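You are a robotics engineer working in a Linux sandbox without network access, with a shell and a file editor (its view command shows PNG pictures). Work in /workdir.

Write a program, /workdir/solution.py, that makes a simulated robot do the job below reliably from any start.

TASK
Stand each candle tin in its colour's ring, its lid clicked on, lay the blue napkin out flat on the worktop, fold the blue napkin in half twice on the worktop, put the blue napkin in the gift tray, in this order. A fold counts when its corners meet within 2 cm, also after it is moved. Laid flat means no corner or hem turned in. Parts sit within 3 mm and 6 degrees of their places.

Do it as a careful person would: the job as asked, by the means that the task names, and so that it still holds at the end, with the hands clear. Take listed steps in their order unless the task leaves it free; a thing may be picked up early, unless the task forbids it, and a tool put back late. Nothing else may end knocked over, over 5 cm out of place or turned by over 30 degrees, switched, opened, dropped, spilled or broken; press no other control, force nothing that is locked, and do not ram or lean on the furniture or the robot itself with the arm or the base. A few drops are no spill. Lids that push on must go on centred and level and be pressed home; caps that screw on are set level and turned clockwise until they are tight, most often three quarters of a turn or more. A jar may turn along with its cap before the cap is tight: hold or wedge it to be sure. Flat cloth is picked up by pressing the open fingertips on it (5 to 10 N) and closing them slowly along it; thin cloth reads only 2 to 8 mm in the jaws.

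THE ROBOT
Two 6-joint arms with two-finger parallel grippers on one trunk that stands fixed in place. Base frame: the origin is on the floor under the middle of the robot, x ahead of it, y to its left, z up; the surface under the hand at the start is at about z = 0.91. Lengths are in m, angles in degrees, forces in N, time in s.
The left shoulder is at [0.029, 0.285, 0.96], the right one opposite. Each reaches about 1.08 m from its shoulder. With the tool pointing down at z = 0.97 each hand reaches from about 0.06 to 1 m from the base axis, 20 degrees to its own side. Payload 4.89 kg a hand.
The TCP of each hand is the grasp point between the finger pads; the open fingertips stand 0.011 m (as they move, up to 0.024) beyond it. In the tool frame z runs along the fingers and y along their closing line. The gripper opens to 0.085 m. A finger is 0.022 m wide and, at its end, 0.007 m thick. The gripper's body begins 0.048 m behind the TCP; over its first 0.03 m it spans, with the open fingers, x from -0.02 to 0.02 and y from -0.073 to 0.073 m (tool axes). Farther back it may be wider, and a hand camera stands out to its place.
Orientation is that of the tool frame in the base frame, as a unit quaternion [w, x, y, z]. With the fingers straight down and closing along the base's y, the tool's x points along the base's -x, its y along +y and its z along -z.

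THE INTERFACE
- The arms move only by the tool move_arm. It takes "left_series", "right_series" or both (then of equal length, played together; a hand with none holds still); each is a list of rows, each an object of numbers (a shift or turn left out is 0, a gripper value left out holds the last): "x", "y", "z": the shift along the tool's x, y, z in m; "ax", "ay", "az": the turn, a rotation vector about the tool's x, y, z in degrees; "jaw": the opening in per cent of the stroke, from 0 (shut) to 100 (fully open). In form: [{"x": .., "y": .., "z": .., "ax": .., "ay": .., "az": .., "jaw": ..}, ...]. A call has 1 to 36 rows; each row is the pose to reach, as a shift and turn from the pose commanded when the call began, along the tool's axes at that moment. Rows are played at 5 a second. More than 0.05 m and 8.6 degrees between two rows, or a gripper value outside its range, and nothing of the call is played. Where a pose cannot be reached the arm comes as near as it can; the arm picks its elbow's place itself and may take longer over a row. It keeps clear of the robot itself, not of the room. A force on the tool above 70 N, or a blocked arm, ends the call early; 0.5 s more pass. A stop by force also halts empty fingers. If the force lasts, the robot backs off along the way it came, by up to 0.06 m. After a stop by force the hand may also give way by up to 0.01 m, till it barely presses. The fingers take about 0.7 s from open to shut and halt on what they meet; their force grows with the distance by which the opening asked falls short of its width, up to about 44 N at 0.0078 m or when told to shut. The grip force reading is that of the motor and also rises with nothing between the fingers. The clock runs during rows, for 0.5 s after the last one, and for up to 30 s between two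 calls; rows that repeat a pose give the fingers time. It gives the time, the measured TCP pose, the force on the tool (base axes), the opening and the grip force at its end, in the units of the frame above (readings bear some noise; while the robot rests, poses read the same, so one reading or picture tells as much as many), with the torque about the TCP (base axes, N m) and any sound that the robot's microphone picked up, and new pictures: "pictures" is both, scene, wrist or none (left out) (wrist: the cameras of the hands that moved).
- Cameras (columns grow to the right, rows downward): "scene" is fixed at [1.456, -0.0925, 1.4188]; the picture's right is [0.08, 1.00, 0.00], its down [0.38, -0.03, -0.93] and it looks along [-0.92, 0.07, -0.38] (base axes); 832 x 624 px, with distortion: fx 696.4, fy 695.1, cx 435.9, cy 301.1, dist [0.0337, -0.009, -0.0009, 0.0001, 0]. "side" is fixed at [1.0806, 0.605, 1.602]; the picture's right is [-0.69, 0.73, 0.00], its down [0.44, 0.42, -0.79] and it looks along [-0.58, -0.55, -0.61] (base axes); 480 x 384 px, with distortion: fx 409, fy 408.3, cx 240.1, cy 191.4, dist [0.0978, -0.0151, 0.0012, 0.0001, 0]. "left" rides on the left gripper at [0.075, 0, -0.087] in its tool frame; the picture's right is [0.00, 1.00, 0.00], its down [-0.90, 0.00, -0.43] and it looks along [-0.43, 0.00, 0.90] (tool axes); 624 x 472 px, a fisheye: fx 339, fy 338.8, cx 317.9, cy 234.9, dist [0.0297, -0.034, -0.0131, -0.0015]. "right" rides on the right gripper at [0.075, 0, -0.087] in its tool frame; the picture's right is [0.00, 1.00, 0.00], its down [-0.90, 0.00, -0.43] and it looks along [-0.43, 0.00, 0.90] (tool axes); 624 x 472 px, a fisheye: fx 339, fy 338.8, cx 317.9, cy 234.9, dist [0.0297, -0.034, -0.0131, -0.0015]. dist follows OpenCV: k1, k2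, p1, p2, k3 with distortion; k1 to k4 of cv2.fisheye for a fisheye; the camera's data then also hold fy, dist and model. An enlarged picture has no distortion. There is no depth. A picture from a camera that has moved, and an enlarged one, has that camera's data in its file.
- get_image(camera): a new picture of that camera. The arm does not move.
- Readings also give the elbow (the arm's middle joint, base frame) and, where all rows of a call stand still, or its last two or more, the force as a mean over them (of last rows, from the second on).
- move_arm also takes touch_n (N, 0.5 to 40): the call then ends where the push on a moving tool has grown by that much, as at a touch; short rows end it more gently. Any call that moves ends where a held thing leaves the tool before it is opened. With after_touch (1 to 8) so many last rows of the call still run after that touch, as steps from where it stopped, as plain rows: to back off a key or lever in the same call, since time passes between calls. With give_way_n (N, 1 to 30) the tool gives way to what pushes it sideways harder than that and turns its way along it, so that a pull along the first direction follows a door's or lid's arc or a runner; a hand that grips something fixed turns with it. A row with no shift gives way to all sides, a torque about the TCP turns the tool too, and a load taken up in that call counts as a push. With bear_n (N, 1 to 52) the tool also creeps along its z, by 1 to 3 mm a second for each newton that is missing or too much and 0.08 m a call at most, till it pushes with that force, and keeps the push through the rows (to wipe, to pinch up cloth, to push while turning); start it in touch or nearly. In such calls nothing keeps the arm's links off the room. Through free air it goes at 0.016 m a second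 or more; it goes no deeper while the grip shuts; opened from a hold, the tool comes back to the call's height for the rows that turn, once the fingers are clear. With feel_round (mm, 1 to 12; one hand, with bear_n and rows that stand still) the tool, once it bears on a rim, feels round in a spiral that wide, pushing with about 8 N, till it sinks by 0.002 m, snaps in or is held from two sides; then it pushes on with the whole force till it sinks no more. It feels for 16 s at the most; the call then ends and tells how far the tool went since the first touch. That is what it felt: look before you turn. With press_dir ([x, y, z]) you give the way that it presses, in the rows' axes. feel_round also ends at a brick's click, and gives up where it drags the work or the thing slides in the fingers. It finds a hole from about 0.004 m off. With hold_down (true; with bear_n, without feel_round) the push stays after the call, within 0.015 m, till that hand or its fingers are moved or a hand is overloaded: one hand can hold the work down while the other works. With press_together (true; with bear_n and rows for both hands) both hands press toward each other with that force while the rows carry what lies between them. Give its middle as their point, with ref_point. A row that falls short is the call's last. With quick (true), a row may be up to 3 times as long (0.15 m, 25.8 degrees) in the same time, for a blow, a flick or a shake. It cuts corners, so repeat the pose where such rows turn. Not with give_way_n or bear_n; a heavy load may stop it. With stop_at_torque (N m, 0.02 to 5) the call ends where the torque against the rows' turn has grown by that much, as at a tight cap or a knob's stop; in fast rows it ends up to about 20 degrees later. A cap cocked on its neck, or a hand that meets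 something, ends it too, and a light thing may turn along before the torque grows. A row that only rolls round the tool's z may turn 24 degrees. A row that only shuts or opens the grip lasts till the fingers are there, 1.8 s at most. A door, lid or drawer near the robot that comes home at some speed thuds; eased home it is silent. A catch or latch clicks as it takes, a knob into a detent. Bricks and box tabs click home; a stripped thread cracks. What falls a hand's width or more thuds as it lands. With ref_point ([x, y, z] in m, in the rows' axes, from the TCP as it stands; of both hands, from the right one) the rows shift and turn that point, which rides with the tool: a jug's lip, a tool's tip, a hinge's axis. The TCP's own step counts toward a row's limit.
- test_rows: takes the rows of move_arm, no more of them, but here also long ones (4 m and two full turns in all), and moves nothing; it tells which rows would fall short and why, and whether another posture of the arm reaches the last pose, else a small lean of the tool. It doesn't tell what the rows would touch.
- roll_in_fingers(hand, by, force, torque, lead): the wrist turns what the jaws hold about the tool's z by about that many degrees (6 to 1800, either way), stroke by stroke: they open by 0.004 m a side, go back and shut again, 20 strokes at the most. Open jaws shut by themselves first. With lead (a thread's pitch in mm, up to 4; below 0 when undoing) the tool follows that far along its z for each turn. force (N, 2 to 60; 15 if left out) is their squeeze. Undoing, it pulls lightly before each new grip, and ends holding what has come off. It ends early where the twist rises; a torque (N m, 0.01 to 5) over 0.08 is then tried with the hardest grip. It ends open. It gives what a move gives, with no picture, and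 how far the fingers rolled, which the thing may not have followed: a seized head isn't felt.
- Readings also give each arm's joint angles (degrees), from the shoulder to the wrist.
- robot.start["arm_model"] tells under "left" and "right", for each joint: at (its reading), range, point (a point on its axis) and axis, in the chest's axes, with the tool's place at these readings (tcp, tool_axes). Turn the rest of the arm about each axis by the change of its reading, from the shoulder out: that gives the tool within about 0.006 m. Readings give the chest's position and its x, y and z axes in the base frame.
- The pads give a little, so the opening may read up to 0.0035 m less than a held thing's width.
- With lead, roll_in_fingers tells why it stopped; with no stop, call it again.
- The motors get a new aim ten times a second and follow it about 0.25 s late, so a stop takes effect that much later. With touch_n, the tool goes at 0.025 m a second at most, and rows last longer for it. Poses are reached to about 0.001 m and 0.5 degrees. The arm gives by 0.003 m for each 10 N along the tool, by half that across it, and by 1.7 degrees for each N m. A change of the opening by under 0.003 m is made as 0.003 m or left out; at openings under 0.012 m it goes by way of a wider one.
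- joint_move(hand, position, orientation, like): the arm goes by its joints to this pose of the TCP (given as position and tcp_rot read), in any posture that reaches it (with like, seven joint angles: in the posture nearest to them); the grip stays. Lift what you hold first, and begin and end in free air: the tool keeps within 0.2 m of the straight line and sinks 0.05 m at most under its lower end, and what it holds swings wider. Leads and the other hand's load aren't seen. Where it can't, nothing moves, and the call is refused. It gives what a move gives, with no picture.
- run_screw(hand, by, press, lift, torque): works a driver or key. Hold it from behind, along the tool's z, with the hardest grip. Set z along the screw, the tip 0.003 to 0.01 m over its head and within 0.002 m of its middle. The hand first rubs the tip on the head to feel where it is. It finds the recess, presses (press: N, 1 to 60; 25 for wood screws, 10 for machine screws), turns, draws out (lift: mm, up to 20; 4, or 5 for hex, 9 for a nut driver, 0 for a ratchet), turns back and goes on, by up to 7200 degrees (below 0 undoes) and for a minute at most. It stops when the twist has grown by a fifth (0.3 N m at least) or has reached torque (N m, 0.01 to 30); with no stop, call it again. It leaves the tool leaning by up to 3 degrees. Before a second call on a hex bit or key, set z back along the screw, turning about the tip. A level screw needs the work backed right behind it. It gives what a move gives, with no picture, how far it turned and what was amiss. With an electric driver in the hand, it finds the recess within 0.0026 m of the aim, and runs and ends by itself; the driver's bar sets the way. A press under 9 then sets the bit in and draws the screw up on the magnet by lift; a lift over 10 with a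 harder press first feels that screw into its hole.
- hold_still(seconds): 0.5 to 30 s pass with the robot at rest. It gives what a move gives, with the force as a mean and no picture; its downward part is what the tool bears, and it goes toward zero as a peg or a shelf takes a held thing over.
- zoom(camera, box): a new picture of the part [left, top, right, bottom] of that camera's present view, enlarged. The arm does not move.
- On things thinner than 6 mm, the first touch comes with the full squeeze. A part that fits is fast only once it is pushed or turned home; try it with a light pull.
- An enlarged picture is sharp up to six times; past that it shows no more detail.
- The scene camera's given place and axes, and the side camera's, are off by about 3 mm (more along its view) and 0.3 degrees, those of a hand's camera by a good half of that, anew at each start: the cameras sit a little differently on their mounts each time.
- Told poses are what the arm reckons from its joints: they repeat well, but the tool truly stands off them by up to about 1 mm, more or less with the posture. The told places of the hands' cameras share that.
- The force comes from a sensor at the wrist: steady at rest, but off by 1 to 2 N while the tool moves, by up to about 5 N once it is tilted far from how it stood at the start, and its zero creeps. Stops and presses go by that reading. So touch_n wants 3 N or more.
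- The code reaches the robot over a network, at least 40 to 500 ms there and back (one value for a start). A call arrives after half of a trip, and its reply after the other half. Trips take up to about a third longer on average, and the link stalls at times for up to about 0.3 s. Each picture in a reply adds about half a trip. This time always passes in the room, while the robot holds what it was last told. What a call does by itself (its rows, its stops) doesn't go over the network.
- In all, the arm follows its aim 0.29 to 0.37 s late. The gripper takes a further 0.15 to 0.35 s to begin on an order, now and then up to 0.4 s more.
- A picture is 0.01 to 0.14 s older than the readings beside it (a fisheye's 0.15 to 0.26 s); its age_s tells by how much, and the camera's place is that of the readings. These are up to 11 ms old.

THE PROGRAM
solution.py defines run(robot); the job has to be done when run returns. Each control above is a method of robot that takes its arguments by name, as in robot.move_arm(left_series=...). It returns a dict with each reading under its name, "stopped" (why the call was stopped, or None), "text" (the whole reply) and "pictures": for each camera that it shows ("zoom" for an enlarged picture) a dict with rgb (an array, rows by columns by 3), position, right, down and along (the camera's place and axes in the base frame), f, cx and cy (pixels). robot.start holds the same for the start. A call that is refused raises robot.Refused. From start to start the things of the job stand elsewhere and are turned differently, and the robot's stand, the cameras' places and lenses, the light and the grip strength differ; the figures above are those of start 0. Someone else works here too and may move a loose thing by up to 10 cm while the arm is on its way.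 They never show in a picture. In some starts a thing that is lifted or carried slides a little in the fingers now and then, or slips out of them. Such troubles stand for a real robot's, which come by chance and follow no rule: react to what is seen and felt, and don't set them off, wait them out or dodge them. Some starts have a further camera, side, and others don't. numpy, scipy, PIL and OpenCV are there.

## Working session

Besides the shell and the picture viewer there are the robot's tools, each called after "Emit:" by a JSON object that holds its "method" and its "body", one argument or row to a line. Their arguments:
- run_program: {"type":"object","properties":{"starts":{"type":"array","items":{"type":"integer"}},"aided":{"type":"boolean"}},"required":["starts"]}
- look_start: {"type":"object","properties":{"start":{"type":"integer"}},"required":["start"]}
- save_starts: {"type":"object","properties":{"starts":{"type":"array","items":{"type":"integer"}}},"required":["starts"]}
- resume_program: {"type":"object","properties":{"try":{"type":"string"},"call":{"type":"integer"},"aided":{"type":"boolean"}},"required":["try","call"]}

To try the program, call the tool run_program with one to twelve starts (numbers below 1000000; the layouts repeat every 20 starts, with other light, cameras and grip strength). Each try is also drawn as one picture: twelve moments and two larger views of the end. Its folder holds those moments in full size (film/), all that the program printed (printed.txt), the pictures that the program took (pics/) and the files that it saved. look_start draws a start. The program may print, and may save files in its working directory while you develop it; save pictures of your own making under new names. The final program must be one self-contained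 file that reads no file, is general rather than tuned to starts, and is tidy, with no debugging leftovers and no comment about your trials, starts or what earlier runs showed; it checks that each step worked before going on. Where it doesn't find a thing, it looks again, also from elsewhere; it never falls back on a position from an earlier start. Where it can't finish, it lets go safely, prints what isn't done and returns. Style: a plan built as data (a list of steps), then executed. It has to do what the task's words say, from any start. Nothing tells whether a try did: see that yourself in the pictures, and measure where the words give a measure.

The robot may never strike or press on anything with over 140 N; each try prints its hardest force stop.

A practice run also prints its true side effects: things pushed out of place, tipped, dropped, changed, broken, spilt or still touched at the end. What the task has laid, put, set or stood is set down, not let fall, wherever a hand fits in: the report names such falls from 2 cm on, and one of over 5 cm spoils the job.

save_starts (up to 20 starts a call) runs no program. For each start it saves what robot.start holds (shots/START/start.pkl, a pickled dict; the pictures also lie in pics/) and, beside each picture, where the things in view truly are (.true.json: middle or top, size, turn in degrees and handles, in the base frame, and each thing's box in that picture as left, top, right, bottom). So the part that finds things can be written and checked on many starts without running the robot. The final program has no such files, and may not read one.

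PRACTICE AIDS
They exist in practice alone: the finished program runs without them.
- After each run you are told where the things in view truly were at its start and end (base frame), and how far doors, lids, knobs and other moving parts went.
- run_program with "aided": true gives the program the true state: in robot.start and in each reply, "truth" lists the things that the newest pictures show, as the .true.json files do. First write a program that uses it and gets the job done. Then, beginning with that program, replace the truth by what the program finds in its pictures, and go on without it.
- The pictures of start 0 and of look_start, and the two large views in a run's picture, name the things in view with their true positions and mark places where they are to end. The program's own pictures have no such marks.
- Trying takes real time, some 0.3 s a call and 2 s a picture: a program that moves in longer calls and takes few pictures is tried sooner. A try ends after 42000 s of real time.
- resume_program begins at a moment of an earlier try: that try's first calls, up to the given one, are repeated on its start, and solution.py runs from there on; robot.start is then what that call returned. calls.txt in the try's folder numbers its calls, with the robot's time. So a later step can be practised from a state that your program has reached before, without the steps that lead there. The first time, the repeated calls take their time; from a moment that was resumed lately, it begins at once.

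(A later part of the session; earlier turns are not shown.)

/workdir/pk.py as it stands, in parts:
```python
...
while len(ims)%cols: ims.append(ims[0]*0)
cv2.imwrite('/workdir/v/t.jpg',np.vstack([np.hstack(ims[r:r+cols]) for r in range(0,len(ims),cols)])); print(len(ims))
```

Emit:
{"method": "run_program", "body": {
  "starts": [100,102,105,109,111,113,116,119],
  "aided": true
}}

```text
start 100: the program ran to its end; ended at 265 s after 113 calls; force stops 0; side effects: none; picture: runs/010_start100/film.png
truly, at the start (base frame, m): candle tin middle [0.529, -0.453, 0.927], turned -87.0 degrees; candle tin middle [0.504, -0.334, 0.927], turned 94.0 degrees; candle tin middle [0.674, -0.12, 0.927], turned -10.0 degrees; candle tin middle [0.695, -0.254, 0.927], turned 95.0 degrees; tin lid middle [0.529, -0.182, 0.916], turned -97.0 degrees; tin lid middle [0.582, -0.378, 0.916], turned -171.0 degrees; tin lid middle [0.614, -0.256, 0.916], turned -177.0 degrees; tin lid middle [0.674, -0.405, 0.916], turned 171.0 degrees; blue napkin middle [0.613, 0.075, 0.928], its own corners [[0.638, 0.116, 0.911], [0.683, 0.031, 0.911], [0.551, -0.025, 0.911], [0.522, 0.183, 0.911]], 30% lying open; worktop top [0.85, 0.12, 0.91], turned -90.0 degrees; gift tray top [0.605, 0.364, 0.914], turned -90.0 degrees; gift tray middle [0.605, 0.44, 0.922], turned -90.0 degrees
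truly, at the end (base frame, m): candle tin middle [0.529, -0.453, 0.927], turned -87.0 degrees; candle tin middle [0.504, -0.334, 0.927], turned 94.0 degrees; candle tin middle [0.674, -0.12, 0.927], turned -10.0 degrees; candle tin middle [0.695, -0.254, 0.927], turned 95.0 degrees; tin lid middle [0.529, -0.182, 0.916], turned -97.0 degrees; tin lid middle [0.582, -0.378, 0.916], turned -171.0 degrees; tin lid middle [0.614, -0.256, 0.916], turned -177.0 degrees; tin lid middle [0.674, -0.405, 0.916], turned 171.0 degrees; blue napkin middle [0.58, 0.113, 0.91], its own corners [[0.441, 0.05, 0.888], [0.726, 0.046, 0.911], [0.729, 0.041, 0.911], [0.442, 0.044, 0.889]], 50% lying open; worktop top [0.85, 0.12, 0.91], turned -90.0 degrees; gift tray top [0.605, 0.364, 0.914], turned -90.0 degrees; tea towel middle [0.84, -0.325, 0.913], its own corners [[0.726, -0.492, 0.911], [0.731, -0.49, 0.913], [0.73, -0.484, 0.914], [0.73, -0.479, 0.916]], 27% lying open; scallop shell middle [0.776, 0.316, 0.919], turned -134.0 degrees; top linen drawer unit drawer middle [0.692, -0.255, 0.776], slid to -0.0 (shut 0.0, open 0.475); whelk shell middle [0.761, 0.372, 0.923], turned 64.0 degrees
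truly, parts that move: kitchen scale tare button slides from 0 (shut) to 2 (open) mm: -0 at the start, -0 to -0 on the way, -0 at the end; top linen drawer unit drawer slides from 0 (shut) to 475 (open) mm: -0 at the start, -0 to -0 on the way, -0 at the end
154 trouble with "the napkin folded twice": the fingers did not take the cloth
166 trouble with "the napkin folded twice": its end does not stand over the edge
264 NOT DONE: the napkin folded twice
264 NOT DONE: the napkin put in the tray

start 102: the program ran to its end; ended at 176 s after 77 calls; force stops 0; side effects: none; picture: runs/010_start102/film.png
truly, at the start (base frame, m): candle tin middle [0.471, -0.304, 0.927], turned -1.0 degrees; candle tin middle [0.487, -0.404, 0.927], turned -79.0 degrees; candle tin middle [0.596, -0.226, 0.927], turned 100.0 degrees; candle tin middle [0.63, -0.377, 0.927], turned 138.0 degrees; tin lid middle [0.523, -0.505, 0.916], turned -105.0 degrees; tin lid middle [0.462, -0.605, 0.916], turned -31.0 degrees; tin lid middle [0.629, -0.483, 0.916], turned 169.0 degrees; tin lid middle [0.615, -0.58, 0.916], turned -132.0 degrees; blue napkin middle [0.568, -0.054, 0.927], its own corners [[0.59, -0.032, 0.911], [0.615, -0.126, 0.911], [0.52, -0.135, 0.911], [0.504, 0.062, 0.911]], 30% lying open; worktop top [0.8, 0.02, 0.91], turned -90.0 degrees; gift tray top [0.555, 0.264, 0.914], turned -90.0 degrees; gift tray middle [0.555, 0.34, 0.922], turned -90.0 degrees; scallop shell middle [0.726, 0.216, 0.919], turned -134.0 degrees; whelk shell middle [0.711, 0.272, 0.923], turned 64.0 degrees; whelk shell middle [0.785, 0.225, 0.926], turned 69.0 degrees; cockle shell middle [0.71, 0.322, 0.921], turned -74.0 degrees
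truly, at the end (base frame, m): candle tin middle [0.471, -0.304, 0.927], turned -1.0 degrees; candle tin middle [0.487, -0.404, 0.927], turned -79.0 degrees; candle tin middle [0.596, -0.226, 0.927], turned 100.0 degrees; candle tin middle [0.63, -0.377, 0.927], turned 138.0 degrees; tin lid middle [0.523, -0.505, 0.916], turned -105.0 degrees; tin lid middle [0.462, -0.605, 0.916], turned -31.0 degrees; tin lid middle [0.629, -0.483, 0.916], turned 169.0 degrees; tin lid middle [0.615, -0.58, 0.916], turned -132.0 degrees; blue napkin middle [0.527, -0.092, 0.91], its own corners [[0.389, -0.022, 0.886], [0.669, -0.02, 0.923], [0.671, -0.024, 0.913], [0.392, -0.032, 0.888]], 49% lying open; worktop top [0.8, 0.02, 0.91], turned -90.0 degrees; gift tray top [0.555, 0.264, 0.914], turned -90.0 degrees; gift tray middle [0.555, 0.34, 0.922], turned -90.0 degrees; cockle shell middle [0.71, 0.322, 0.921], turned -74.0 degrees; whelk shell middle [0.711, 0.272, 0.923], turned 64.0 degrees; scallop shell middle [0.718, 0.388, 0.92], turned -86.0 degrees; scallop shell middle [0.726, 0.216, 0.919], turned -134.0 degrees
truly, parts that move: kitchen scale tare button slides from 0 (shut) to 2 (open) mm: -0 at the start, -0 to -0 on the way, -0 at the end; top linen drawer unit drawer slides from 0 (shut) to 475 (open) mm: -0 at the start, -0 to -0 on the way, -0 at the end
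147 trouble with "the napkin folded twice": the fingers did not take the cloth
172 trouble with "the napkin folded twice": the fingers did not take the cloth
176 NOT DONE: the napkin folded twice
176 NOT DONE: the napkin put in the tray

start 105: the program ran to its end; ended at 215 s after 96 calls; force stops 0; side effects: gf napkin on the floor; picture: runs/010_start105/film.png
truly, at the start (base frame, m): candle tin middle [0.603, -0.361, 0.927], turned 167.0 degrees; candle tin middle [0.597, -0.454, 0.927], turned 135.0 degrees; candle tin middle [0.757, -0.227, 0.927], turned -35.0 degrees; candle tin middle [0.709, -0.373, 0.927], turned 35.0 degrees; tin lid middle [0.682, -0.494, 0.916], turned 12.0 degrees; tin lid middle [0.631, -0.595, 0.916], turned 29.0 degrees; tin lid middle [0.765, -0.457, 0.916], turned -172.0 degrees; tin lid middle [0.764, -0.583, 0.916], turned -133.0 degrees; blue napkin middle [0.721, -0.024, 0.924], its own corners [[0.763, 0.006, 0.911], [0.793, -0.084, 0.911], [0.615, -0.101, 0.911], [0.669, 0.106, 0.911]], 33% lying open; worktop top [0.95, 0.02, 0.91], turned -90.0 degrees; gift tray top [0.705, 0.264, 0.914], turned -90.0 degrees; gift tray middle [0.705, 0.34, 0.922], turned -90.0 degrees
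truly, at the end (base frame, m): candle tin middle [0.603, -0.361, 0.927], turned 167.0 degrees; candle tin middle [0.597, -0.454, 0.927], turned 135.0 degrees; candle tin middle [0.757, -0.227, 0.927], turned -35.0 degrees; candle tin middle [0.709, -0.373, 0.927], turned 35.0 degrees; tin lid middle [0.682, -0.494, 0.916], turned 12.0 degrees; tin lid middle [0.631, -0.595, 0.916], turned 29.0 degrees; tin lid middle [0.765, -0.457, 0.916], turned -172.0 degrees; tin lid middle [0.764, -0.583, 0.916], turned -133.0 degrees; blue napkin middle [0.525, -0.08, 0.01], its own corners [[0.526, -0.199, 0.006], [0.566, -0.046, 0.023], [0.587, -0.045, 0.004], [0.46, -0.203, 0.001]], 31% lying open; worktop top [0.95, 0.02, 0.91], turned -90.0 degrees; gift tray top [0.705, 0.264, 0.914], turned -90.0 degrees; scallop shell middle [0.876, 0.216, 0.919], turned -134.0 degrees; whelk shell middle [0.861, 0.272, 0.923], turned 64.0 degrees; whelk shell middle [0.935, 0.225, 0.926], turned 69.0 degrees
truly, parts that move: kitchen scale tare button slides from 0 (shut) to 2 (open) mm: -0 at the start, -0 to -0 on the way, -0 at the end; top linen drawer unit drawer slides from 0 (shut) to 475 (open) mm: -0 at the start, -0 to -0 on the way, -0 at the end; second linen drawer unit drawer slides from 0 (shut) to 475 (open) mm: 0 at the start, 0 to 0 on the way, 0 at the end
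141 trouble with "the napkin folded twice": its end does not stand over the edge
200 trouble with "the napkin laid out flat": the napkin is not to be seen
212 trouble with "the napkin laid out flat": the napkin is not to be seen
215 NOT DONE: the napkin laid out flat
215 NOT DONE: the napkin folded once
215 NOT DONE: the napkin folded twice
215 NOT DONE: the napkin put in the tray

start 109: the program ran to its end; ended at 182 s after 77 calls; force stops 0; side effects: none; picture: runs/010_start109/film.png
truly, at the start (base frame, m): candle tin middle [0.682, -0.409, 0.927], turned 85.0 degrees; candle tin middle [0.539, -0.246, 0.927], turned 98.0 degrees; candle tin middle [0.638, -0.218, 0.927], turned -27.0 degrees; candle tin middle [0.647, -0.332, 0.927], turned 77.0 degrees; tin lid middle [0.511, -0.439, 0.916], turned -95.0 degrees; tin lid middle [0.531, -0.543, 0.916], turned -24.0 degrees; tin lid middle [0.522, -0.337, 0.916], turned 34.0 degrees; tin lid middle [0.67, -0.499, 0.916], turned -166.0 degrees; blue napkin middle [0.621, -0.003, 0.927], its own corners [[0.664, 0.032, 0.911], [0.684, -0.045, 0.911], [0.535, -0.08, 0.911], [0.592, 0.128, 0.911]], 32% lying open; worktop top [0.85, 0.07, 0.91], turned -90.0 degrees; gift tray top [0.605, 0.314, 0.914], turned -90.0 degrees; scallop shell middle [0.776, 0.266, 0.919], turned -134.0 degrees; gift tray middle [0.605, 0.39, 0.922], turned -90.0 degrees; whelk shell middle [0.761, 0.322, 0.923], turned 64.0 degrees; whelk shell middle [0.835, 0.275, 0.926], turned 69.0 degrees; cockle shell middle [0.76, 0.372, 0.921], turned -74.0 degrees
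truly, at the end (base frame, m): candle tin middle [0.682, -0.409, 0.927], turned 85.0 degrees; candle tin middle [0.539, -0.246, 0.927], turned 98.0 degrees; candle tin middle [0.638, -0.218, 0.927], turned -27.0 degrees; candle tin middle [0.647, -0.332, 0.927], turned 77.0 degrees; tin lid middle [0.511, -0.439, 0.916], turned -95.0 degrees; tin lid middle [0.531, -0.543, 0.916], turned -24.0 degrees; tin lid middle [0.522, -0.337, 0.916], turned 34.0 degrees; tin lid middle [0.67, -0.499, 0.916], turned -166.0 degrees; blue napkin middle [0.574, 0.064, 0.91], its own corners [[0.721, -0.013, 0.913], [0.432, -0.005, 0.894], [0.436, 0.01, 0.882], [0.716, -0.008, 0.911]], 48% lying open; worktop top [0.85, 0.07, 0.91], turned -90.0 degrees; gift tray top [0.605, 0.314, 0.914], turned -90.0 degrees; gift tray middle [0.605, 0.39, 0.922], turned -90.0 degrees; scallop shell middle [0.776, 0.266, 0.919], turned -134.0 degrees; tea towel middle [0.84, -0.375, 0.913], its own corners [[0.726, -0.542, 0.911], [0.731, -0.54, 0.913], [0.73, -0.534, 0.914], [0.73, -0.529, 0.916]], 27% lying open; whelk shell middle [0.761, 0.322, 0.923], turned 64.0 degrees; top linen drawer unit drawer middle [0.692, -0.305, 0.776], slid to -0.0 (shut 0.0, open 0.475)
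truly, parts that move: kitchen scale tare button slides from 0 (shut) to 2 (open) mm: -0 at the start, -0 to -0 on the way, -0 at the end; top linen drawer unit drawer slides from 0 (shut) to 475 (open) mm: -0 at the start, -0 to -0 on the way, -0 at the end
151 trouble with "the napkin folded twice": the fingers did not take the cloth
177 trouble with "the napkin folded twice": the fingers did not take the cloth
182 NOT DONE: the napkin folded twice
182 NOT DONE: the napkin put in the tray

start 111: the program ran to its end; ended at 265 s after 105 calls; force stops 0; side effects: none; picture: runs/010_start111/film.png
truly, at the start (base frame, m): candle tin middle [0.468, -0.319, 0.927], turned 105.0 degrees; candle tin middle [0.428, -0.458, 0.927], turned 81.0 degrees; candle tin middle [0.65, -0.268, 0.927], turned -97.0 degrees; candle tin middle [0.585, -0.436, 0.927], turned 41.0 degrees; tin lid middle [0.422, -0.549, 0.916], turned -92.0 degrees; tin lid middle [0.459, -0.627, 0.916], turned -83.0 degrees; tin lid middle [0.575, -0.546, 0.916], turned -88.0 degrees; tin lid middle [0.578, -0.624, 0.916], turned 165.0 degrees; blue napkin middle [0.518, -0.104, 0.927], its own corners [[0.544, -0.044, 0.911], [0.589, -0.129, 0.911], [0.486, -0.196, 0.911], [0.417, 0.0, 0.911]], 35% lying open; worktop top [0.75, -0.03, 0.91], turned -90.0 degrees; gift tray top [0.505, 0.214, 0.914], turned -90.0 degrees; scallop shell middle [0.676, 0.166, 0.919], turned -134.0 degrees; gift tray middle [0.505, 0.29, 0.922], turned -90.0 degrees; whelk shell middle [0.66, 0.222, 0.923], turned 64.0 degrees; whelk shell middle [0.735, 0.175, 0.926], turned 69.0 degrees; cockle shell middle [0.66, 0.272, 0.921], turned -74.0 degrees
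truly, at the end (base frame, m): candle tin middle [0.468, -0.319, 0.927], turned 105.0 degrees; candle tin middle [0.428, -0.458, 0.927], turned 81.0 degrees; candle tin middle [0.65, -0.268, 0.927], turned -97.0 degrees; candle tin middle [0.585, -0.436, 0.927], turned 41.0 degrees; tin lid middle [0.422, -0.549, 0.916], turned -92.0 degrees; tin lid middle [0.459, -0.627, 0.916], turned -83.0 degrees; tin lid middle [0.575, -0.546, 0.916], turned -88.0 degrees; tin lid middle [0.578, -0.624, 0.916], turned 165.0 degrees; blue napkin middle [0.385, -0.057, 0.865], its own corners [[0.367, -0.187, 0.754], [0.491, -0.179, 0.913], [0.447, -0.041, 0.911], [0.332, 0.055, 0.747]], 37% lying open; worktop top [0.75, -0.03, 0.91], turned -90.0 degrees; gift tray top [0.505, 0.214, 0.914], turned -90.0 degrees; gift tray middle [0.505, 0.29, 0.922], turned -90.0 degrees; scallop shell middle [0.668, 0.338, 0.92], turned -86.0 degrees; cockle shell middle [0.66, 0.272, 0.921], turned -74.0 degrees; whelk shell middle [0.66, 0.222, 0.923], turned 64.0 degrees; whelk shell middle [0.73, 0.341, 0.926], turned -51.0 degrees
truly, parts that move: kitchen scale tare button slides from 0 (shut) to 2 (open) mm: -0 at the start, -0 to -0 on the way, -0 at the end; top linen drawer unit drawer slides from 0 (shut) to 475 (open) mm: -0 at the start, -0 to -0 on the way, -0 at the end
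74 trouble with "the napkin laid out flat": the fingers did not take the cloth
213 trouble with "the napkin folded twice": the corners do not meet
261 trouble with "the napkin laid out flat": it does not lie flat yet
265 NOT DONE: the napkin laid out flat
265 NOT DONE: the napkin folded once
265 NOT DONE: the napkin folded twice
265 NOT DONE: the napkin put in the tray

start 113: the program ran to its end; ended at 320 s after 134 calls; force stops 0; side effects: none; picture: runs/010_start113/film.png
truly, at the start (base frame, m): candle tin middle [0.532, -0.223, 0.927], turned -34.0 degrees; candle tin middle [0.53, -0.393, 0.927], turned -121.0 degrees; candle tin middle [0.678, -0.313, 0.927], turned -17.0 degrees; candle tin middle [0.616, -0.407, 0.927], turned 96.0 degrees; tin lid middle [0.532, -0.476, 0.916], turned -83.0 degrees; tin lid middle [0.545, -0.552, 0.916], turned -89.0 degrees; tin lid middle [0.66, -0.495, 0.916], turned -85.0 degrees; tin lid middle [0.661, -0.585, 0.916], turned -75.0 degrees; blue napkin middle [0.601, -0.052, 0.928], its own corners [[0.647, -0.01, 0.911], [0.673, -0.11, 0.911], [0.554, -0.129, 0.911], [0.525, 0.077, 0.911]], 32% lying open; worktop top [0.85, 0.02, 0.91], turned -90.0 degrees; gift tray top [0.605, 0.264, 0.914], turned -90.0 degrees; gift tray middle [0.605, 0.34, 0.922], turned -90.0 degrees; scallop shell middle [0.776, 0.216, 0.919], turned -134.0 degrees; whelk shell middle [0.76, 0.272, 0.923], turned 64.0 degrees; top linen drawer unit drawer middle [0.692, -0.355, 0.776], slid to -0.0 (shut 0.0, open 0.475)
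truly, at the end (base frame, m): candle tin middle [0.532, -0.223, 0.927], turned -34.0 degrees; candle tin middle [0.53, -0.393, 0.927], turned -121.0 degrees; candle tin middle [0.678, -0.313, 0.927], turned -17.0 degrees; candle tin middle [0.616, -0.407, 0.927], turned 96.0 degrees; tin lid middle [0.532, -0.476, 0.916], turned -83.0 degrees; tin lid middle [0.545, -0.552, 0.916], turned -89.0 degrees; tin lid middle [0.66, -0.495, 0.916], turned -85.0 degrees; tin lid middle [0.661, -0.585, 0.916], turned -75.0 degrees; blue napkin middle [0.576, -0.088, 0.91], its own corners [[0.432, -0.021, 0.885], [0.719, -0.016, 0.911], [0.722, -0.022, 0.911], [0.448, -0.025, 0.883]], 49% lying open; worktop top [0.85, 0.02, 0.91], turned -90.0 degrees; gift tray top [0.605, 0.264, 0.914], turned -90.0 degrees; gift tray middle [0.605, 0.34, 0.922], turned -90.0 degrees; cockle shell middle [0.76, 0.322, 0.921], turned -74.0 degrees; whelk shell middle [0.76, 0.272, 0.923], turned 64.0 degrees; scallop shell middle [0.768, 0.388, 0.92], turned -86.0 degrees; scallop shell middle [0.776, 0.216, 0.919], turned -134.0 degrees
truly, parts that move: top linen drawer unit drawer slides from 0 (shut) to 475 (open) mm: -0 at the start, -0 to -0 on the way, -0 at the end; kitchen scale tare button slides from 0 (shut) to 2 (open) mm: -0 at the start, -0 to -0 on the way, -0 at the end
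158 trouble with "the napkin folded twice": stopped in row 12 (right hand): the held thing left the tool
168 trouble with "the napkin folded twice": it is out of shape
209 trouble with "the napkin laid out flat": stopped in row 20 (right hand): the held thing left the tool
317 trouble with "the napkin folded once": the corners do not meet
320 NOT DONE: the napkin laid out flat
320 NOT DONE: the napkin folded once
320 NOT DONE: the napkin folded twice
320 NOT DONE: the napkin put in the tray

start 116: the program ran to its end; ended at 189 s after 87 calls; force stops 0; side effects: none; picture: runs/010_start116/film.png
truly, at the start (base frame, m): candle tin middle [0.512, -0.118, 0.927], turned -114.0 degrees; candle tin middle [0.539, -0.227, 0.927], turned -40.0 degrees; candle tin middle [0.691, -0.073, 0.927], turned -83.0 degrees; candle tin middle [0.596, -0.106, 0.927], turned -37.0 degrees; tin lid middle [0.519, -0.334, 0.916], turned 34.0 degrees; tin lid middle [0.502, -0.449, 0.916], turned -20.0 degrees; tin lid middle [0.655, -0.234, 0.916], turned 178.0 degrees; tin lid middle [0.634, -0.341, 0.916], turned -40.0 degrees; blue napkin middle [0.621, 0.135, 0.927], its own corners [[0.676, 0.171, 0.911], [0.67, 0.097, 0.911], [0.554, 0.078, 0.91], [0.576, 0.273, 0.911]], 30% lying open; worktop top [0.85, 0.17, 0.91], turned -90.0 degrees; gift tray top [0.605, 0.414, 0.914], turned -90.0 degrees; gift tray middle [0.605, 0.49, 0.922], turned -90.0 degrees; tea towel middle [0.84, -0.275, 0.913], its own corners [[0.726, -0.442, 0.911], [0.731, -0.44, 0.913], [0.73, -0.434, 0.914], [0.73, -0.429, 0.916]], 27% lying open; top linen drawer unit drawer middle [0.692, -0.205, 0.776], slid to -0.0 (shut 0.0, open 0.475); whelk shell middle [0.761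, 0.422, 0.923], turned 64.0 degrees; scallop shell middle [0.776, 0.366, 0.919], turned -134.0 degrees
truly, at the end (base frame, m): candle tin middle [0.512, -0.118, 0.927], turned -114.0 degrees; candle tin middle [0.539, -0.227, 0.927], turned -40.0 degrees; candle tin middle [0.691, -0.073, 0.927], turned -83.0 degrees; candle tin middle [0.596, -0.106, 0.927], turned -37.0 degrees; tin lid middle [0.519, -0.334, 0.916], turned 34.0 degrees; tin lid middle [0.502, -0.449, 0.916], turned -20.0 degrees; tin lid middle [0.655, -0.234, 0.916], turned 178.0 degrees; tin lid middle [0.634, -0.341, 0.916], turned -40.0 degrees; blue napkin middle [0.608, 0.429, 0.919], its own corners [[0.533, 0.356, 0.916], [0.539, 0.356, 0.917], [0.528, 0.383, 0.916], [0.554, 0.354, 0.916]], 26% lying open; worktop top [0.85, 0.17, 0.91], turned -90.0 degrees; gift tray top [0.605, 0.414, 0.914], turned -90.0 degrees; gift tray middle [0.605, 0.49, 0.922], turned -90.0 degrees; whelk shell middle [0.761, 0.422, 0.923], turned 64.0 degrees; cockle shell middle [0.76, 0.472, 0.921], turned -74.0 degrees; scallop shell middle [0.776, 0.366, 0.919], turned -134.0 degrees; scallop shell middle [0.768, 0.538, 0.92], turned -86.0 degrees
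truly, parts that move: top linen drawer unit drawer slides from 0 (shut) to 475 (open) mm: -0 at the start, -0 to -0 on the way, -0 at the end; kitchen scale tare button slides from 0 (shut) to 2 (open) mm: -0 at the start, -0 to -0 on the way, -0 at the end; right glassware cupboard door turns from 0 (shut) to 94 (open) degrees: 0 at the start, 0 to 0 on the way, 0 at the end

start 119: the program ran to its end; ended at 177 s after 77 calls; force stops 0; side effects: none; picture: runs/010_start119/film.png
truly, at the start (base frame, m): candle tin middle [0.569, -0.309, 0.927], turned -178.0 degrees; candle tin middle [0.541, -0.434, 0.927], turned -96.0 degrees; candle tin middle [0.724, -0.304, 0.927], turned -64.0 degrees; candle tin middle [0.717, -0.416, 0.927], turned 18.0 degrees; tin lid middle [0.568, -0.537, 0.916], turned 83.0 degrees; tin lid middle [0.583, -0.625, 0.916], turned -85.0 degrees; tin lid middle [0.673, -0.508, 0.916], turned -71.0 degrees; tin lid middle [0.709, -0.614, 0.916], turned 73.0 degrees; blue napkin middle [0.697, -0.095, 0.927], its own corners [[0.728, -0.058, 0.911], [0.755, -0.146, 0.911], [0.646, -0.198, 0.911], [0.58, -0.008, 0.911]], 30% lying open; worktop top [0.9, -0.03, 0.91], turned -90.0 degrees; gift tray top [0.655, 0.214, 0.914], turned -90.0 degrees
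truly, at the end (base frame, m): candle tin middle [0.569, -0.309, 0.927], turned -178.0 degrees; candle tin middle [0.541, -0.434, 0.927], turned -96.0 degrees; candle tin middle [0.724, -0.304, 0.927], turned -64.0 degrees; candle tin middle [0.717, -0.416, 0.927], turned 18.0 degrees; tin lid middle [0.568, -0.537, 0.916], turned 83.0 degrees; tin lid middle [0.583, -0.625, 0.916], turned -85.0 degrees; tin lid middle [0.673, -0.508, 0.916], turned -71.0 degrees; tin lid middle [0.709, -0.614, 0.916], turned 73.0 degrees; blue napkin middle [0.628, -0.139, 0.91], its own corners [[0.489, -0.067, 0.887], [0.77, -0.067, 0.92], [0.776, -0.071, 0.912], [0.493, -0.077, 0.889]], 48% lying open; worktop top [0.9, -0.03, 0.91], turned -90.0 degrees; gift tray top [0.655, 0.214, 0.914], turned -90.0 degrees; gift tray middle [0.655, 0.29, 0.922], turned -90.0 degrees; scallop shell middle [0.818, 0.338, 0.92], turned -86.0 degrees; cockle shell middle [0.81, 0.272, 0.921], turned -74.0 degrees; whelk shell middle [0.81, 0.222, 0.923], turned 64.0 degrees; kitchen scale tare button middle [0.804, 0.53, 0.929], slid to -0.0 (shut 0.0, open 0.002)
truly, parts that move: kitchen scale tare button slides from 0 (shut) to 2 (open) mm: -0 at the start, -0 to -0 on the way, -0 at the end; top linen drawer unit drawer slides from 0 (shut) to 475 (open) mm: -0 at the start, -0 to -0 on the way, -0 at the end
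149 trouble with "the napkin folded twice": the fingers did not take the cloth
173 trouble with "the napkin folded twice": the fingers did not take the cloth
177 NOT DONE: the napkin folded twice
177 NOT DONE: the napkin put in the tray
```

```bash
cd /workdir; for s in 100 102 105 116; do echo == $s; grep -v "fit q\|discs q\|^[0-9]* done\|cal {" runs/010_start$s/log.txt | cut -c1-190 | sed 's/np.float64//g; s/array//g' | awk '!/CLOTH/' | head -34; done
```

```text
== 100
48   TRUE [[638, 116, 911], [683, 31, 911], [551, -25, 911], [522, 183, 911]] open 0.3 top 0.969 d [ 96 134 143 166 210 221]
48 hem {'left': (([0.52498668, 0.16185057]), -113.7547604518485), 'right': (([ 0.54963603, -0.00513361]), 135.19826505608555)}
63 pinch [(0.002, 34.1), (0.002, 34.1)] [(0.002, 33.3), (0.002, 33.5)]
63 held [(0.002, 33.3, [-0.1, 0.1, -0.1]), (0.002, 33.5, [-0.6, -0.7, 0.7])]
68 held [(0.002, 33.1, [-0.9, 0.3, -0.8]), (0.002, 33.5, [0.8, 0.0, -0.6])]
72 held [(0.002, 33.5, [-0.5, -2.3, 0.2]), (0.002, 33.6, [1.1, 2.3, -0.3])]
72 half 0.13014691608643286
78 held [(0.002, 34.1, [0.4, -0.6, 0.0]), (0.002, 33.0, [0.2, 0.9, 0.6])]
85   TRUE [[682, 214, 911], [681, -71, 911], [460, -80, 841], [464, 209, 842]] open 0.77 top 0.917 d [229 232 285 289 361 375]
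101   TRUE [[764, 217, 911], [760, -74, 911], [464, -77, 911], [468, 216, 911]] open 1.0 top 0.916 d [291 293 296 296 412 420]
115 pinch [(0.002, 34.2), (0.002, 33.3)] [(0.002, 34.0), (0.002, 33.5)]
115 held [(0.002, 34.0, [0.1, 0.7, -1.5]), (0.002, 33.5, [0.1, -0.2, 0.1])]
119 held [(0.002, 33.6, [-0.2, -2.6, -0.5]), (0.002, 33.8, [0.7, 1.6, 0.2])]
119 half 0.132567778873054
124 held [(0.002, 33.3, [-0.2, 0.1, 0.3]), (0.002, 34.0, [0.6, -0.7, -0.1])]
128 held [(0.002, 33.4, [0.1, -0.3, 0.5]), (0.002, 33.7, [0.2, -0.7, 0.0])]
139   TRUE [[726, 43, 911], [439, 43, 897], [446, 50, 884], [724, 49, 911]] open 0.47 top 0.923 d [  6  16 279 281 285 287]
139 depth 0.010000000000000009 [0.447  0.1175] [0.72699421 0.1147256 ]
154 held [(0.0, 24.7, [-0.4, -0.7, 0.0])]
154 trouble with "the napkin folded twice": the fingers did not take the cloth
164   TRUE [[726, 43, 911], [439, 43, 897], [446, 50, 884], [724, 49, 911]] open 0.47 top 0.923 d [  6  16 279 281 285 287]
166   TRUE [[726, 43, 911], [439, 43, 897], [446, 50, 884], [724, 49, 911]] open 0.47 top 0.923 d [  6  16 279 281 285 287]
166 depth 0.005594243526458764 [0.45140576 0.12038819] [0.72640004 0.1156157 ]
166 trouble with "the napkin folded twice": its end does not stand over the edge
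172   TRUE [[726, 43, 911], [439, 43, 897], [446, 50, 884], [724, 49, 911]] open 0.47 top 0.923 d [  6  16 279 281 285 287]
174   TRUE [[726, 43, 911], [439, 43, 897], [446, 50, 884], [724, 49, 911]] open 0.47 top 0.923 d [  6  16 279 281 285 287]
174 hem {'left': (([0.45496539, 0.05874574]), -8.764240604507108), 'right': (([0.70686377, 0.05598453]), 181.86945991219864)}
191 pinch [(0.002, 34.0), (0.002, 33.7)] [(0.002, 33.6), (0.002, 34.5)]
191 held [(0.002, 33.6, [0.4, -0.4, 0.5]), (0.002, 34.5, [0.0, 0.2, 0.1])]
197 held [(0.002, 33.2, [0.0, -0.6, -0.3]), (0.002, 33.9, [1.2, 0.5, -0.1])]
199 held [(0.002, 33.9, [0.3, -2.4, 0.0]), (0.002, 33.6, [0.7, 1.7, -0.1])]
199 half 0.12728876766112437
205 held [(0.002, 34.1, [0.7, -0.8, 0.7]), (0.002, 33.6, [0.3, 0.1, 0.0])]
212   TRUE [[462, -79, 842], [462, 212, 843], [682, 215, 911], [679, -80, 911]] open 0.77 top 0.917 d [228 230 291 295 370 374]
== 102
46   TRUE [[590, -32, 911], [615, -126, 911], [520, -135, 911], [504, 62, 911]] open 0.3 top 0.973 d [ 95  97 125 127 198 218]
46 hem {'left': (([0.50370813, 0.03760799]), -126.66431024495094), 'right': (([ 0.51344812, -0.11844773]), 156.03943694151067)}
60 pinch [(0.002, 31.2), (0.002, 30.7)] [(0.002, 30.6), (0.002, 31.0)]
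60 held [(0.002, 30.6, [0.1, -0.2, 0.4]), (0.002, 31.0, [-0.5, -0.1, -0.6])]
65 held [(0.002, 30.7, [1.3, -0.4, 0.7]), (0.002, 30.8, [-0.7, -0.1, -1.2])]
69 held [(0.002, 30.4, [0.4, -2.6, 0.3]), (0.002, 30.2, [-0.5, 2.2, -0.7])]
69 half 0.1295535581642031
74 held [(0.002, 30.7, [0.0, -1.1, -0.1]), (0.002, 30.9, [0.0, 0.3, -0.1])]
80   TRUE [[631, 116, 911], [622, -171, 924], [407, -169, 843], [410, 115, 845]] open 0.75 top 0.924 d [230 231 284 287 365 369]
93   TRUE [[704, 119, 911], [709, -174, 922], [419, -180, 911], [410, 108, 911]] open 1.0 top 0.922 d [288 290 293 294 411 413]
114 pinch [(0.002, 30.7), (0.002, 29.3)] [(0.002, 31.0), (0.002, 29.9)]
114 held [(0.002, 31.0, [0.4, 0.1, 0.2]), (0.002, 29.9, [-0.9, 0.9, -0.5])]
117 held [(0.002, 30.7, [0.1, -2.4, 0.2]), (0.002, 29.4, [-0.4, 3.1, -0.2])]
117 half 0.13327149781444636
122 held [(0.002, 30.7, [0.3, 0.5, -0.1]), (0.002, 29.6, [-0.7, -0.5, -0.7])]
126 held [(0.002, 31.3, [1.2, 0.0, 0.3]), (0.002, 29.6, [-0.7, 0.4, 0.3])]
135   TRUE [[389, -22, 886], [669, -20, 923], [671, -24, 913], [392, -32, 888]] open 0.49 top 0.923 d [ 11  11 279 280 282 283]
135 depth 0.014999317477816132 [ 0.39000068 -0.09809419] [ 0.671 -0.093]
147 held [(0.0, 24.9, [-1.2, 1.0, -3.2])]
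147 trouble with "the napkin folded twice": the fingers did not take the cloth
156   TRUE [[389, -22, 886], [669, -20, 923], [671, -24, 913], [392, -32, 888]] open 0.49 top 0.923 d [ 11  11 279 280 282 283]
159   TRUE [[389, -22, 886], [669, -20, 923], [671, -24, 913], [392, -32, 888]] open 0.49 top 0.923 d [ 11  11 279 280 282 283]
159 depth 0.01467513782846308 [ 0.39032486 -0.09815924] [ 0.67082418 -0.09306505]
172 held [(0.0, 23.7, [-1.4, 0.1, -2.9])]
172 trouble with "the napkin folded twice": the fingers did not take the cloth
176 NOT DONE: the napkin folded twice
176 NOT DONE: the napkin put in the tray
== 105
47   TRUE [[763, 6, 911], [793, -84, 911], [615, -101, 911], [669, 106, 911]] open 0.33 top 0.962 d [ 95 137 179 183 214 227]
47 hem {'left': (([0.66511437, 0.08145772]), -132.56292740467327), 'right': (([ 0.62304433, -0.08494696]), 109.60375542376613)}
66 pinch [(0.0021, 33.9), (0.0021, 40.9)] [(0.0021, 33.2), (0.0021, 40.7)]
66 held [(0.0021, 33.2, [-0.5, 0.0, -0.6]), (0.0021, 40.7, [0.0, -0.7, -0.4])]
71 held [(0.0021, 33.7, [-0.5, 0.6, -0.6]), (0.0021, 40.6, [-0.4, -0.2, -0.1])]
74 held [(0.0021, 33.8, [-0.9, -1.3, 0.3]), (0.0021, 40.7, [-0.2, 1.4, -0.1])]
74 half 0.13163788110391259
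80 held [(0.0021, 33.1, [1.9, -0.4, -0.2]), (0.0016, 40.5, [0.3, 0.6, -0.2])]
86   TRUE [[781, 114, 911], [781, -172, 911], [556, -180, 841], [565, 109, 843]] open 0.76 top 0.916 d [227 236 286 289 361 377]
101   TRUE [[864, 116, 911], [856, -173, 911], [560, -173, 911], [569, 119, 911]] open 0.99 top 0.916 d [289 292 295 296 409 419]
119 pinch [(0.0021, 41.0), (0.0021, 40.9)] [(0.0021, 41.7), (0.0021, 40.7)]
119 held [(0.0021, 41.7, [0.6, -0.2, 0.6]), (0.0021, 40.7, [-0.1, -0.5, -0.4])]
123 held [(0.0021, 40.7, [0.0, -1.5, -0.1]), (0.0021, 41.0, [0.4, 1.8, -0.6])]
123 half 0.13266579026630004
127 held [(0.0021, 40.8, [2.6, 0.5, 0.1]), (0.0021, 41.1, [-2.3, -0.3, -0.4])]
132 held [(0.0021, 40.8, [0.7, 0.6, 0.8]), (0.0021, 40.6, [-0.1, -0.1, -0.2])]
141   TRUE [[535, -25, 878], [809, -17, 913], [816, -20, 913], [538, -36, 881]] open 0.48 top 0.922 d [  8  12 274 276 280 283]
141 depth 0.007500000000000062 [ 0.5475 -0.1   ] [ 0.82248642 -0.09308002]
141 trouble with "the napkin folded twice": its end does not stand over the edge
148   TRUE [[535, -25, 878], [809, -17, 913], [816, -20, 913], [538, -36, 881]] open 0.48 top 0.922 d [  8  12 274 276 280 283]
151   TRUE [[535, -25, 878], [809, -17, 913], [816, -20, 913], [538, -36, 881]] open 0.48 top 0.922 d [  8  12 274 276 280 283]
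151 hem {'left': (([ 0.80860215, -0.15417986]), -170.24734506224308), 'right': (([ 0.56391524, -0.1602026 ]), -17.993238569433586)}
172 pinch [(0.0016, 41.0), (0.0016, 40.5)] [(0.0016, 40.4), (0.0016, 40.8)]
172 held [(0.0016, 40.4, [-0.9, 0.1, -0.1]), (0.0016, 40.8, [0.2, -0.5, -0.5])]
178 held [(0.0021, 40.9, [-0.8, 0.0, -0.6]), (0.0016, 40.7, [-0.4, 0.1, -0.5])]
179 held [(0.0021, 41.3, [-0.6, -2.0, 0.1]), (0.0016, 40.8, [-0.2, 1.8, -0.4])]
179 half 0.12367413199719812
185 held [(0.0021, 40.6, [0.1, 0.2, 0.6]), (0.0016, 41.1, [0.2, -0.2, -0.4])]
200 trouble with "the napkin laid out flat": the napkin is not to be seen
212 trouble with "the napkin laid out flat": the napkin is not to be seen
215 NOT DONE: the napkin laid out flat
215 NOT DONE: the napkin folded once
215 NOT DONE: the napkin folded twice
215 NOT DONE: the napkin put in the tray
== 116
45   TRUE [[676, 171, 911], [670, 97, 911], [554, 78, 910], [576, 273, 911]] open 0.3 top 0.972 d [ 74 118 143 153 196 200]
45 hem {'left': (([0.57156115, 0.24939131]), -136.83894114043855), 'right': (([0.55507659, 0.08479187]), 116.9631060788458)}
67 pinch [(0.0019, 32.1), (0.0019, 29.2)] [(0.0019, 31.9), (0.0019, 29.6)]
67 held [(0.0019, 31.9, [0.5, -0.1, -0.3]), (0.0019, 29.6, [-0.3, 0.8, 0.9])]
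72 held [(0.0019, 32.0, [0.2, -0.5, -1.7]), (0.0019, 29.3, [-1.2, 1.8, 0.4])]
75 held [(0.0019, 32.3, [0.6, -1.4, -1.1]), (0.0019, 29.4, [-1.0, 2.9, 0.6])]
75 half 0.12436605093155689
81 held [(0.0019, 32.2, [0.9, -0.1, 0.3]), (0.0019, 29.9, [-0.2, 0.1, 0.3])]
87   TRUE [[682, 242, 911], [664, -42, 911], [454, -30, 826], [458, 257, 845]] open 0.75 top 0.919 d [227 234 285 288 365 369]
100   TRUE [[779, 243, 911], [745, -43, 911], [452, -15, 906], [487, 275, 912]] open 0.99 top 0.917 d [288 292 294 294 409 417]
116 pinch [(0.0019, 30.3), (0.0019, 26.0)] [(0.0019, 30.0), (0.0019, 26.0)]
116 held [(0.0019, 30.0, [0.3, -0.2, -0.2]), (0.0019, 26.0, [-0.9, 0.3, 0.1])]
120 held [(0.0019, 30.4, [-0.2, -2.3, -0.2]), (0.0019, 25.5, [0.5, 2.8, -0.1])]
120 half 0.1324316988684267
124 held [(0.0019, 29.9, [-0.2, 0.1, -0.3]), (0.0019, 25.6, [-0.3, 0.4, 0.5])]
128 held [(0.0019, 29.7, [-0.7, -0.6, 0.1]), (0.0019, 26.0, [0.3, 0.3, 0.5])]
138   TRUE [[735, 98, 911], [448, 93, 910], [445, 100, 907], [738, 120, 911]] open 0.49 top 0.935 d [  8  22 287 290 291 294]
138 depth 0.014000000000000012 [0.443  0.1655] [0.73849153 0.16916832]
150 held [(0.0019, 34.1, [0.4, -0.8, -2.9])]
157 held [(0.0019, 33.9, [-0.2, 0.9, 5.8])]
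157 last lean 25
165   TRUE [[735, 98, 911], [742, 99, 911], [740, 104, 912], [737, 121, 911]] open 0.27 top 0.932 d [ 5  7  8 17 23 23]
176 pinch [(0.0107, 30.8)] [(0.0104, 29.9)]
176 held [(0.0104, 29.9, [0.3, -0.1, -0.3])]
181 held [(0.0096, 27.8, [0.6, -0.5, -0.4])]
185 held [(0.0096, 27.6, [0.4, -0.6, 0.0])]
189   TRUE [[533, 356, 916], [539, 356, 917], [528, 383, 916], [554, 354, 916]] open 0.26 top 0.937 d [ 6 15 21 27 29 39]
189 in bed [0.003 0.019]
```

```bash
cd /workdir && cat > seq.py <<'E'
import cv2,numpy as np,glob,sys,os,re
# seq.py RUN starts size regex [max] : one row per start of the dev pictures in order
run=sys.argv[1]; S=int(sys.argv[3]); M=int(sys.argv[5]) if len(sys.argv)>5 else 8; rows=[]
for s in sys.argv[2].split(','):
    d=glob.glob(f'/workdir/runs/{run}*_start{s}')[0]; fs=[f for f in glob.glob(d+'/[csw][0-9][0-9][0-9]_*.jpg') if re.search(sys.argv[4],os.path.basename(f))]
    fs.sort(key=lambda f:(os.path.basename(f)[1:4],os.path.basename(f)[0]!='c',os.path.basename(f)[5:])); r=[]
    for f in fs[:M]:
        im=cv2.resize(cv2.imread(f),(S,S),interpolation=cv2.INTER_AREA); cv2.putText(im,s+' '+os.path.basename(f)[1:-4],(3,12),0,.4,(0,0,255),1); r.append(im)
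    r+=[np.zeros((S,S,3),np.uint8)]*(M-len(r)); rows.append(np.hstack(r))
cv2.imwrite('/workdir/v/t.jpg',np.vstack(rows))
E
python seq.py 010 100,102,105,109,111,113,116,119 175 '^c' 8
```

```text
(no output)
```

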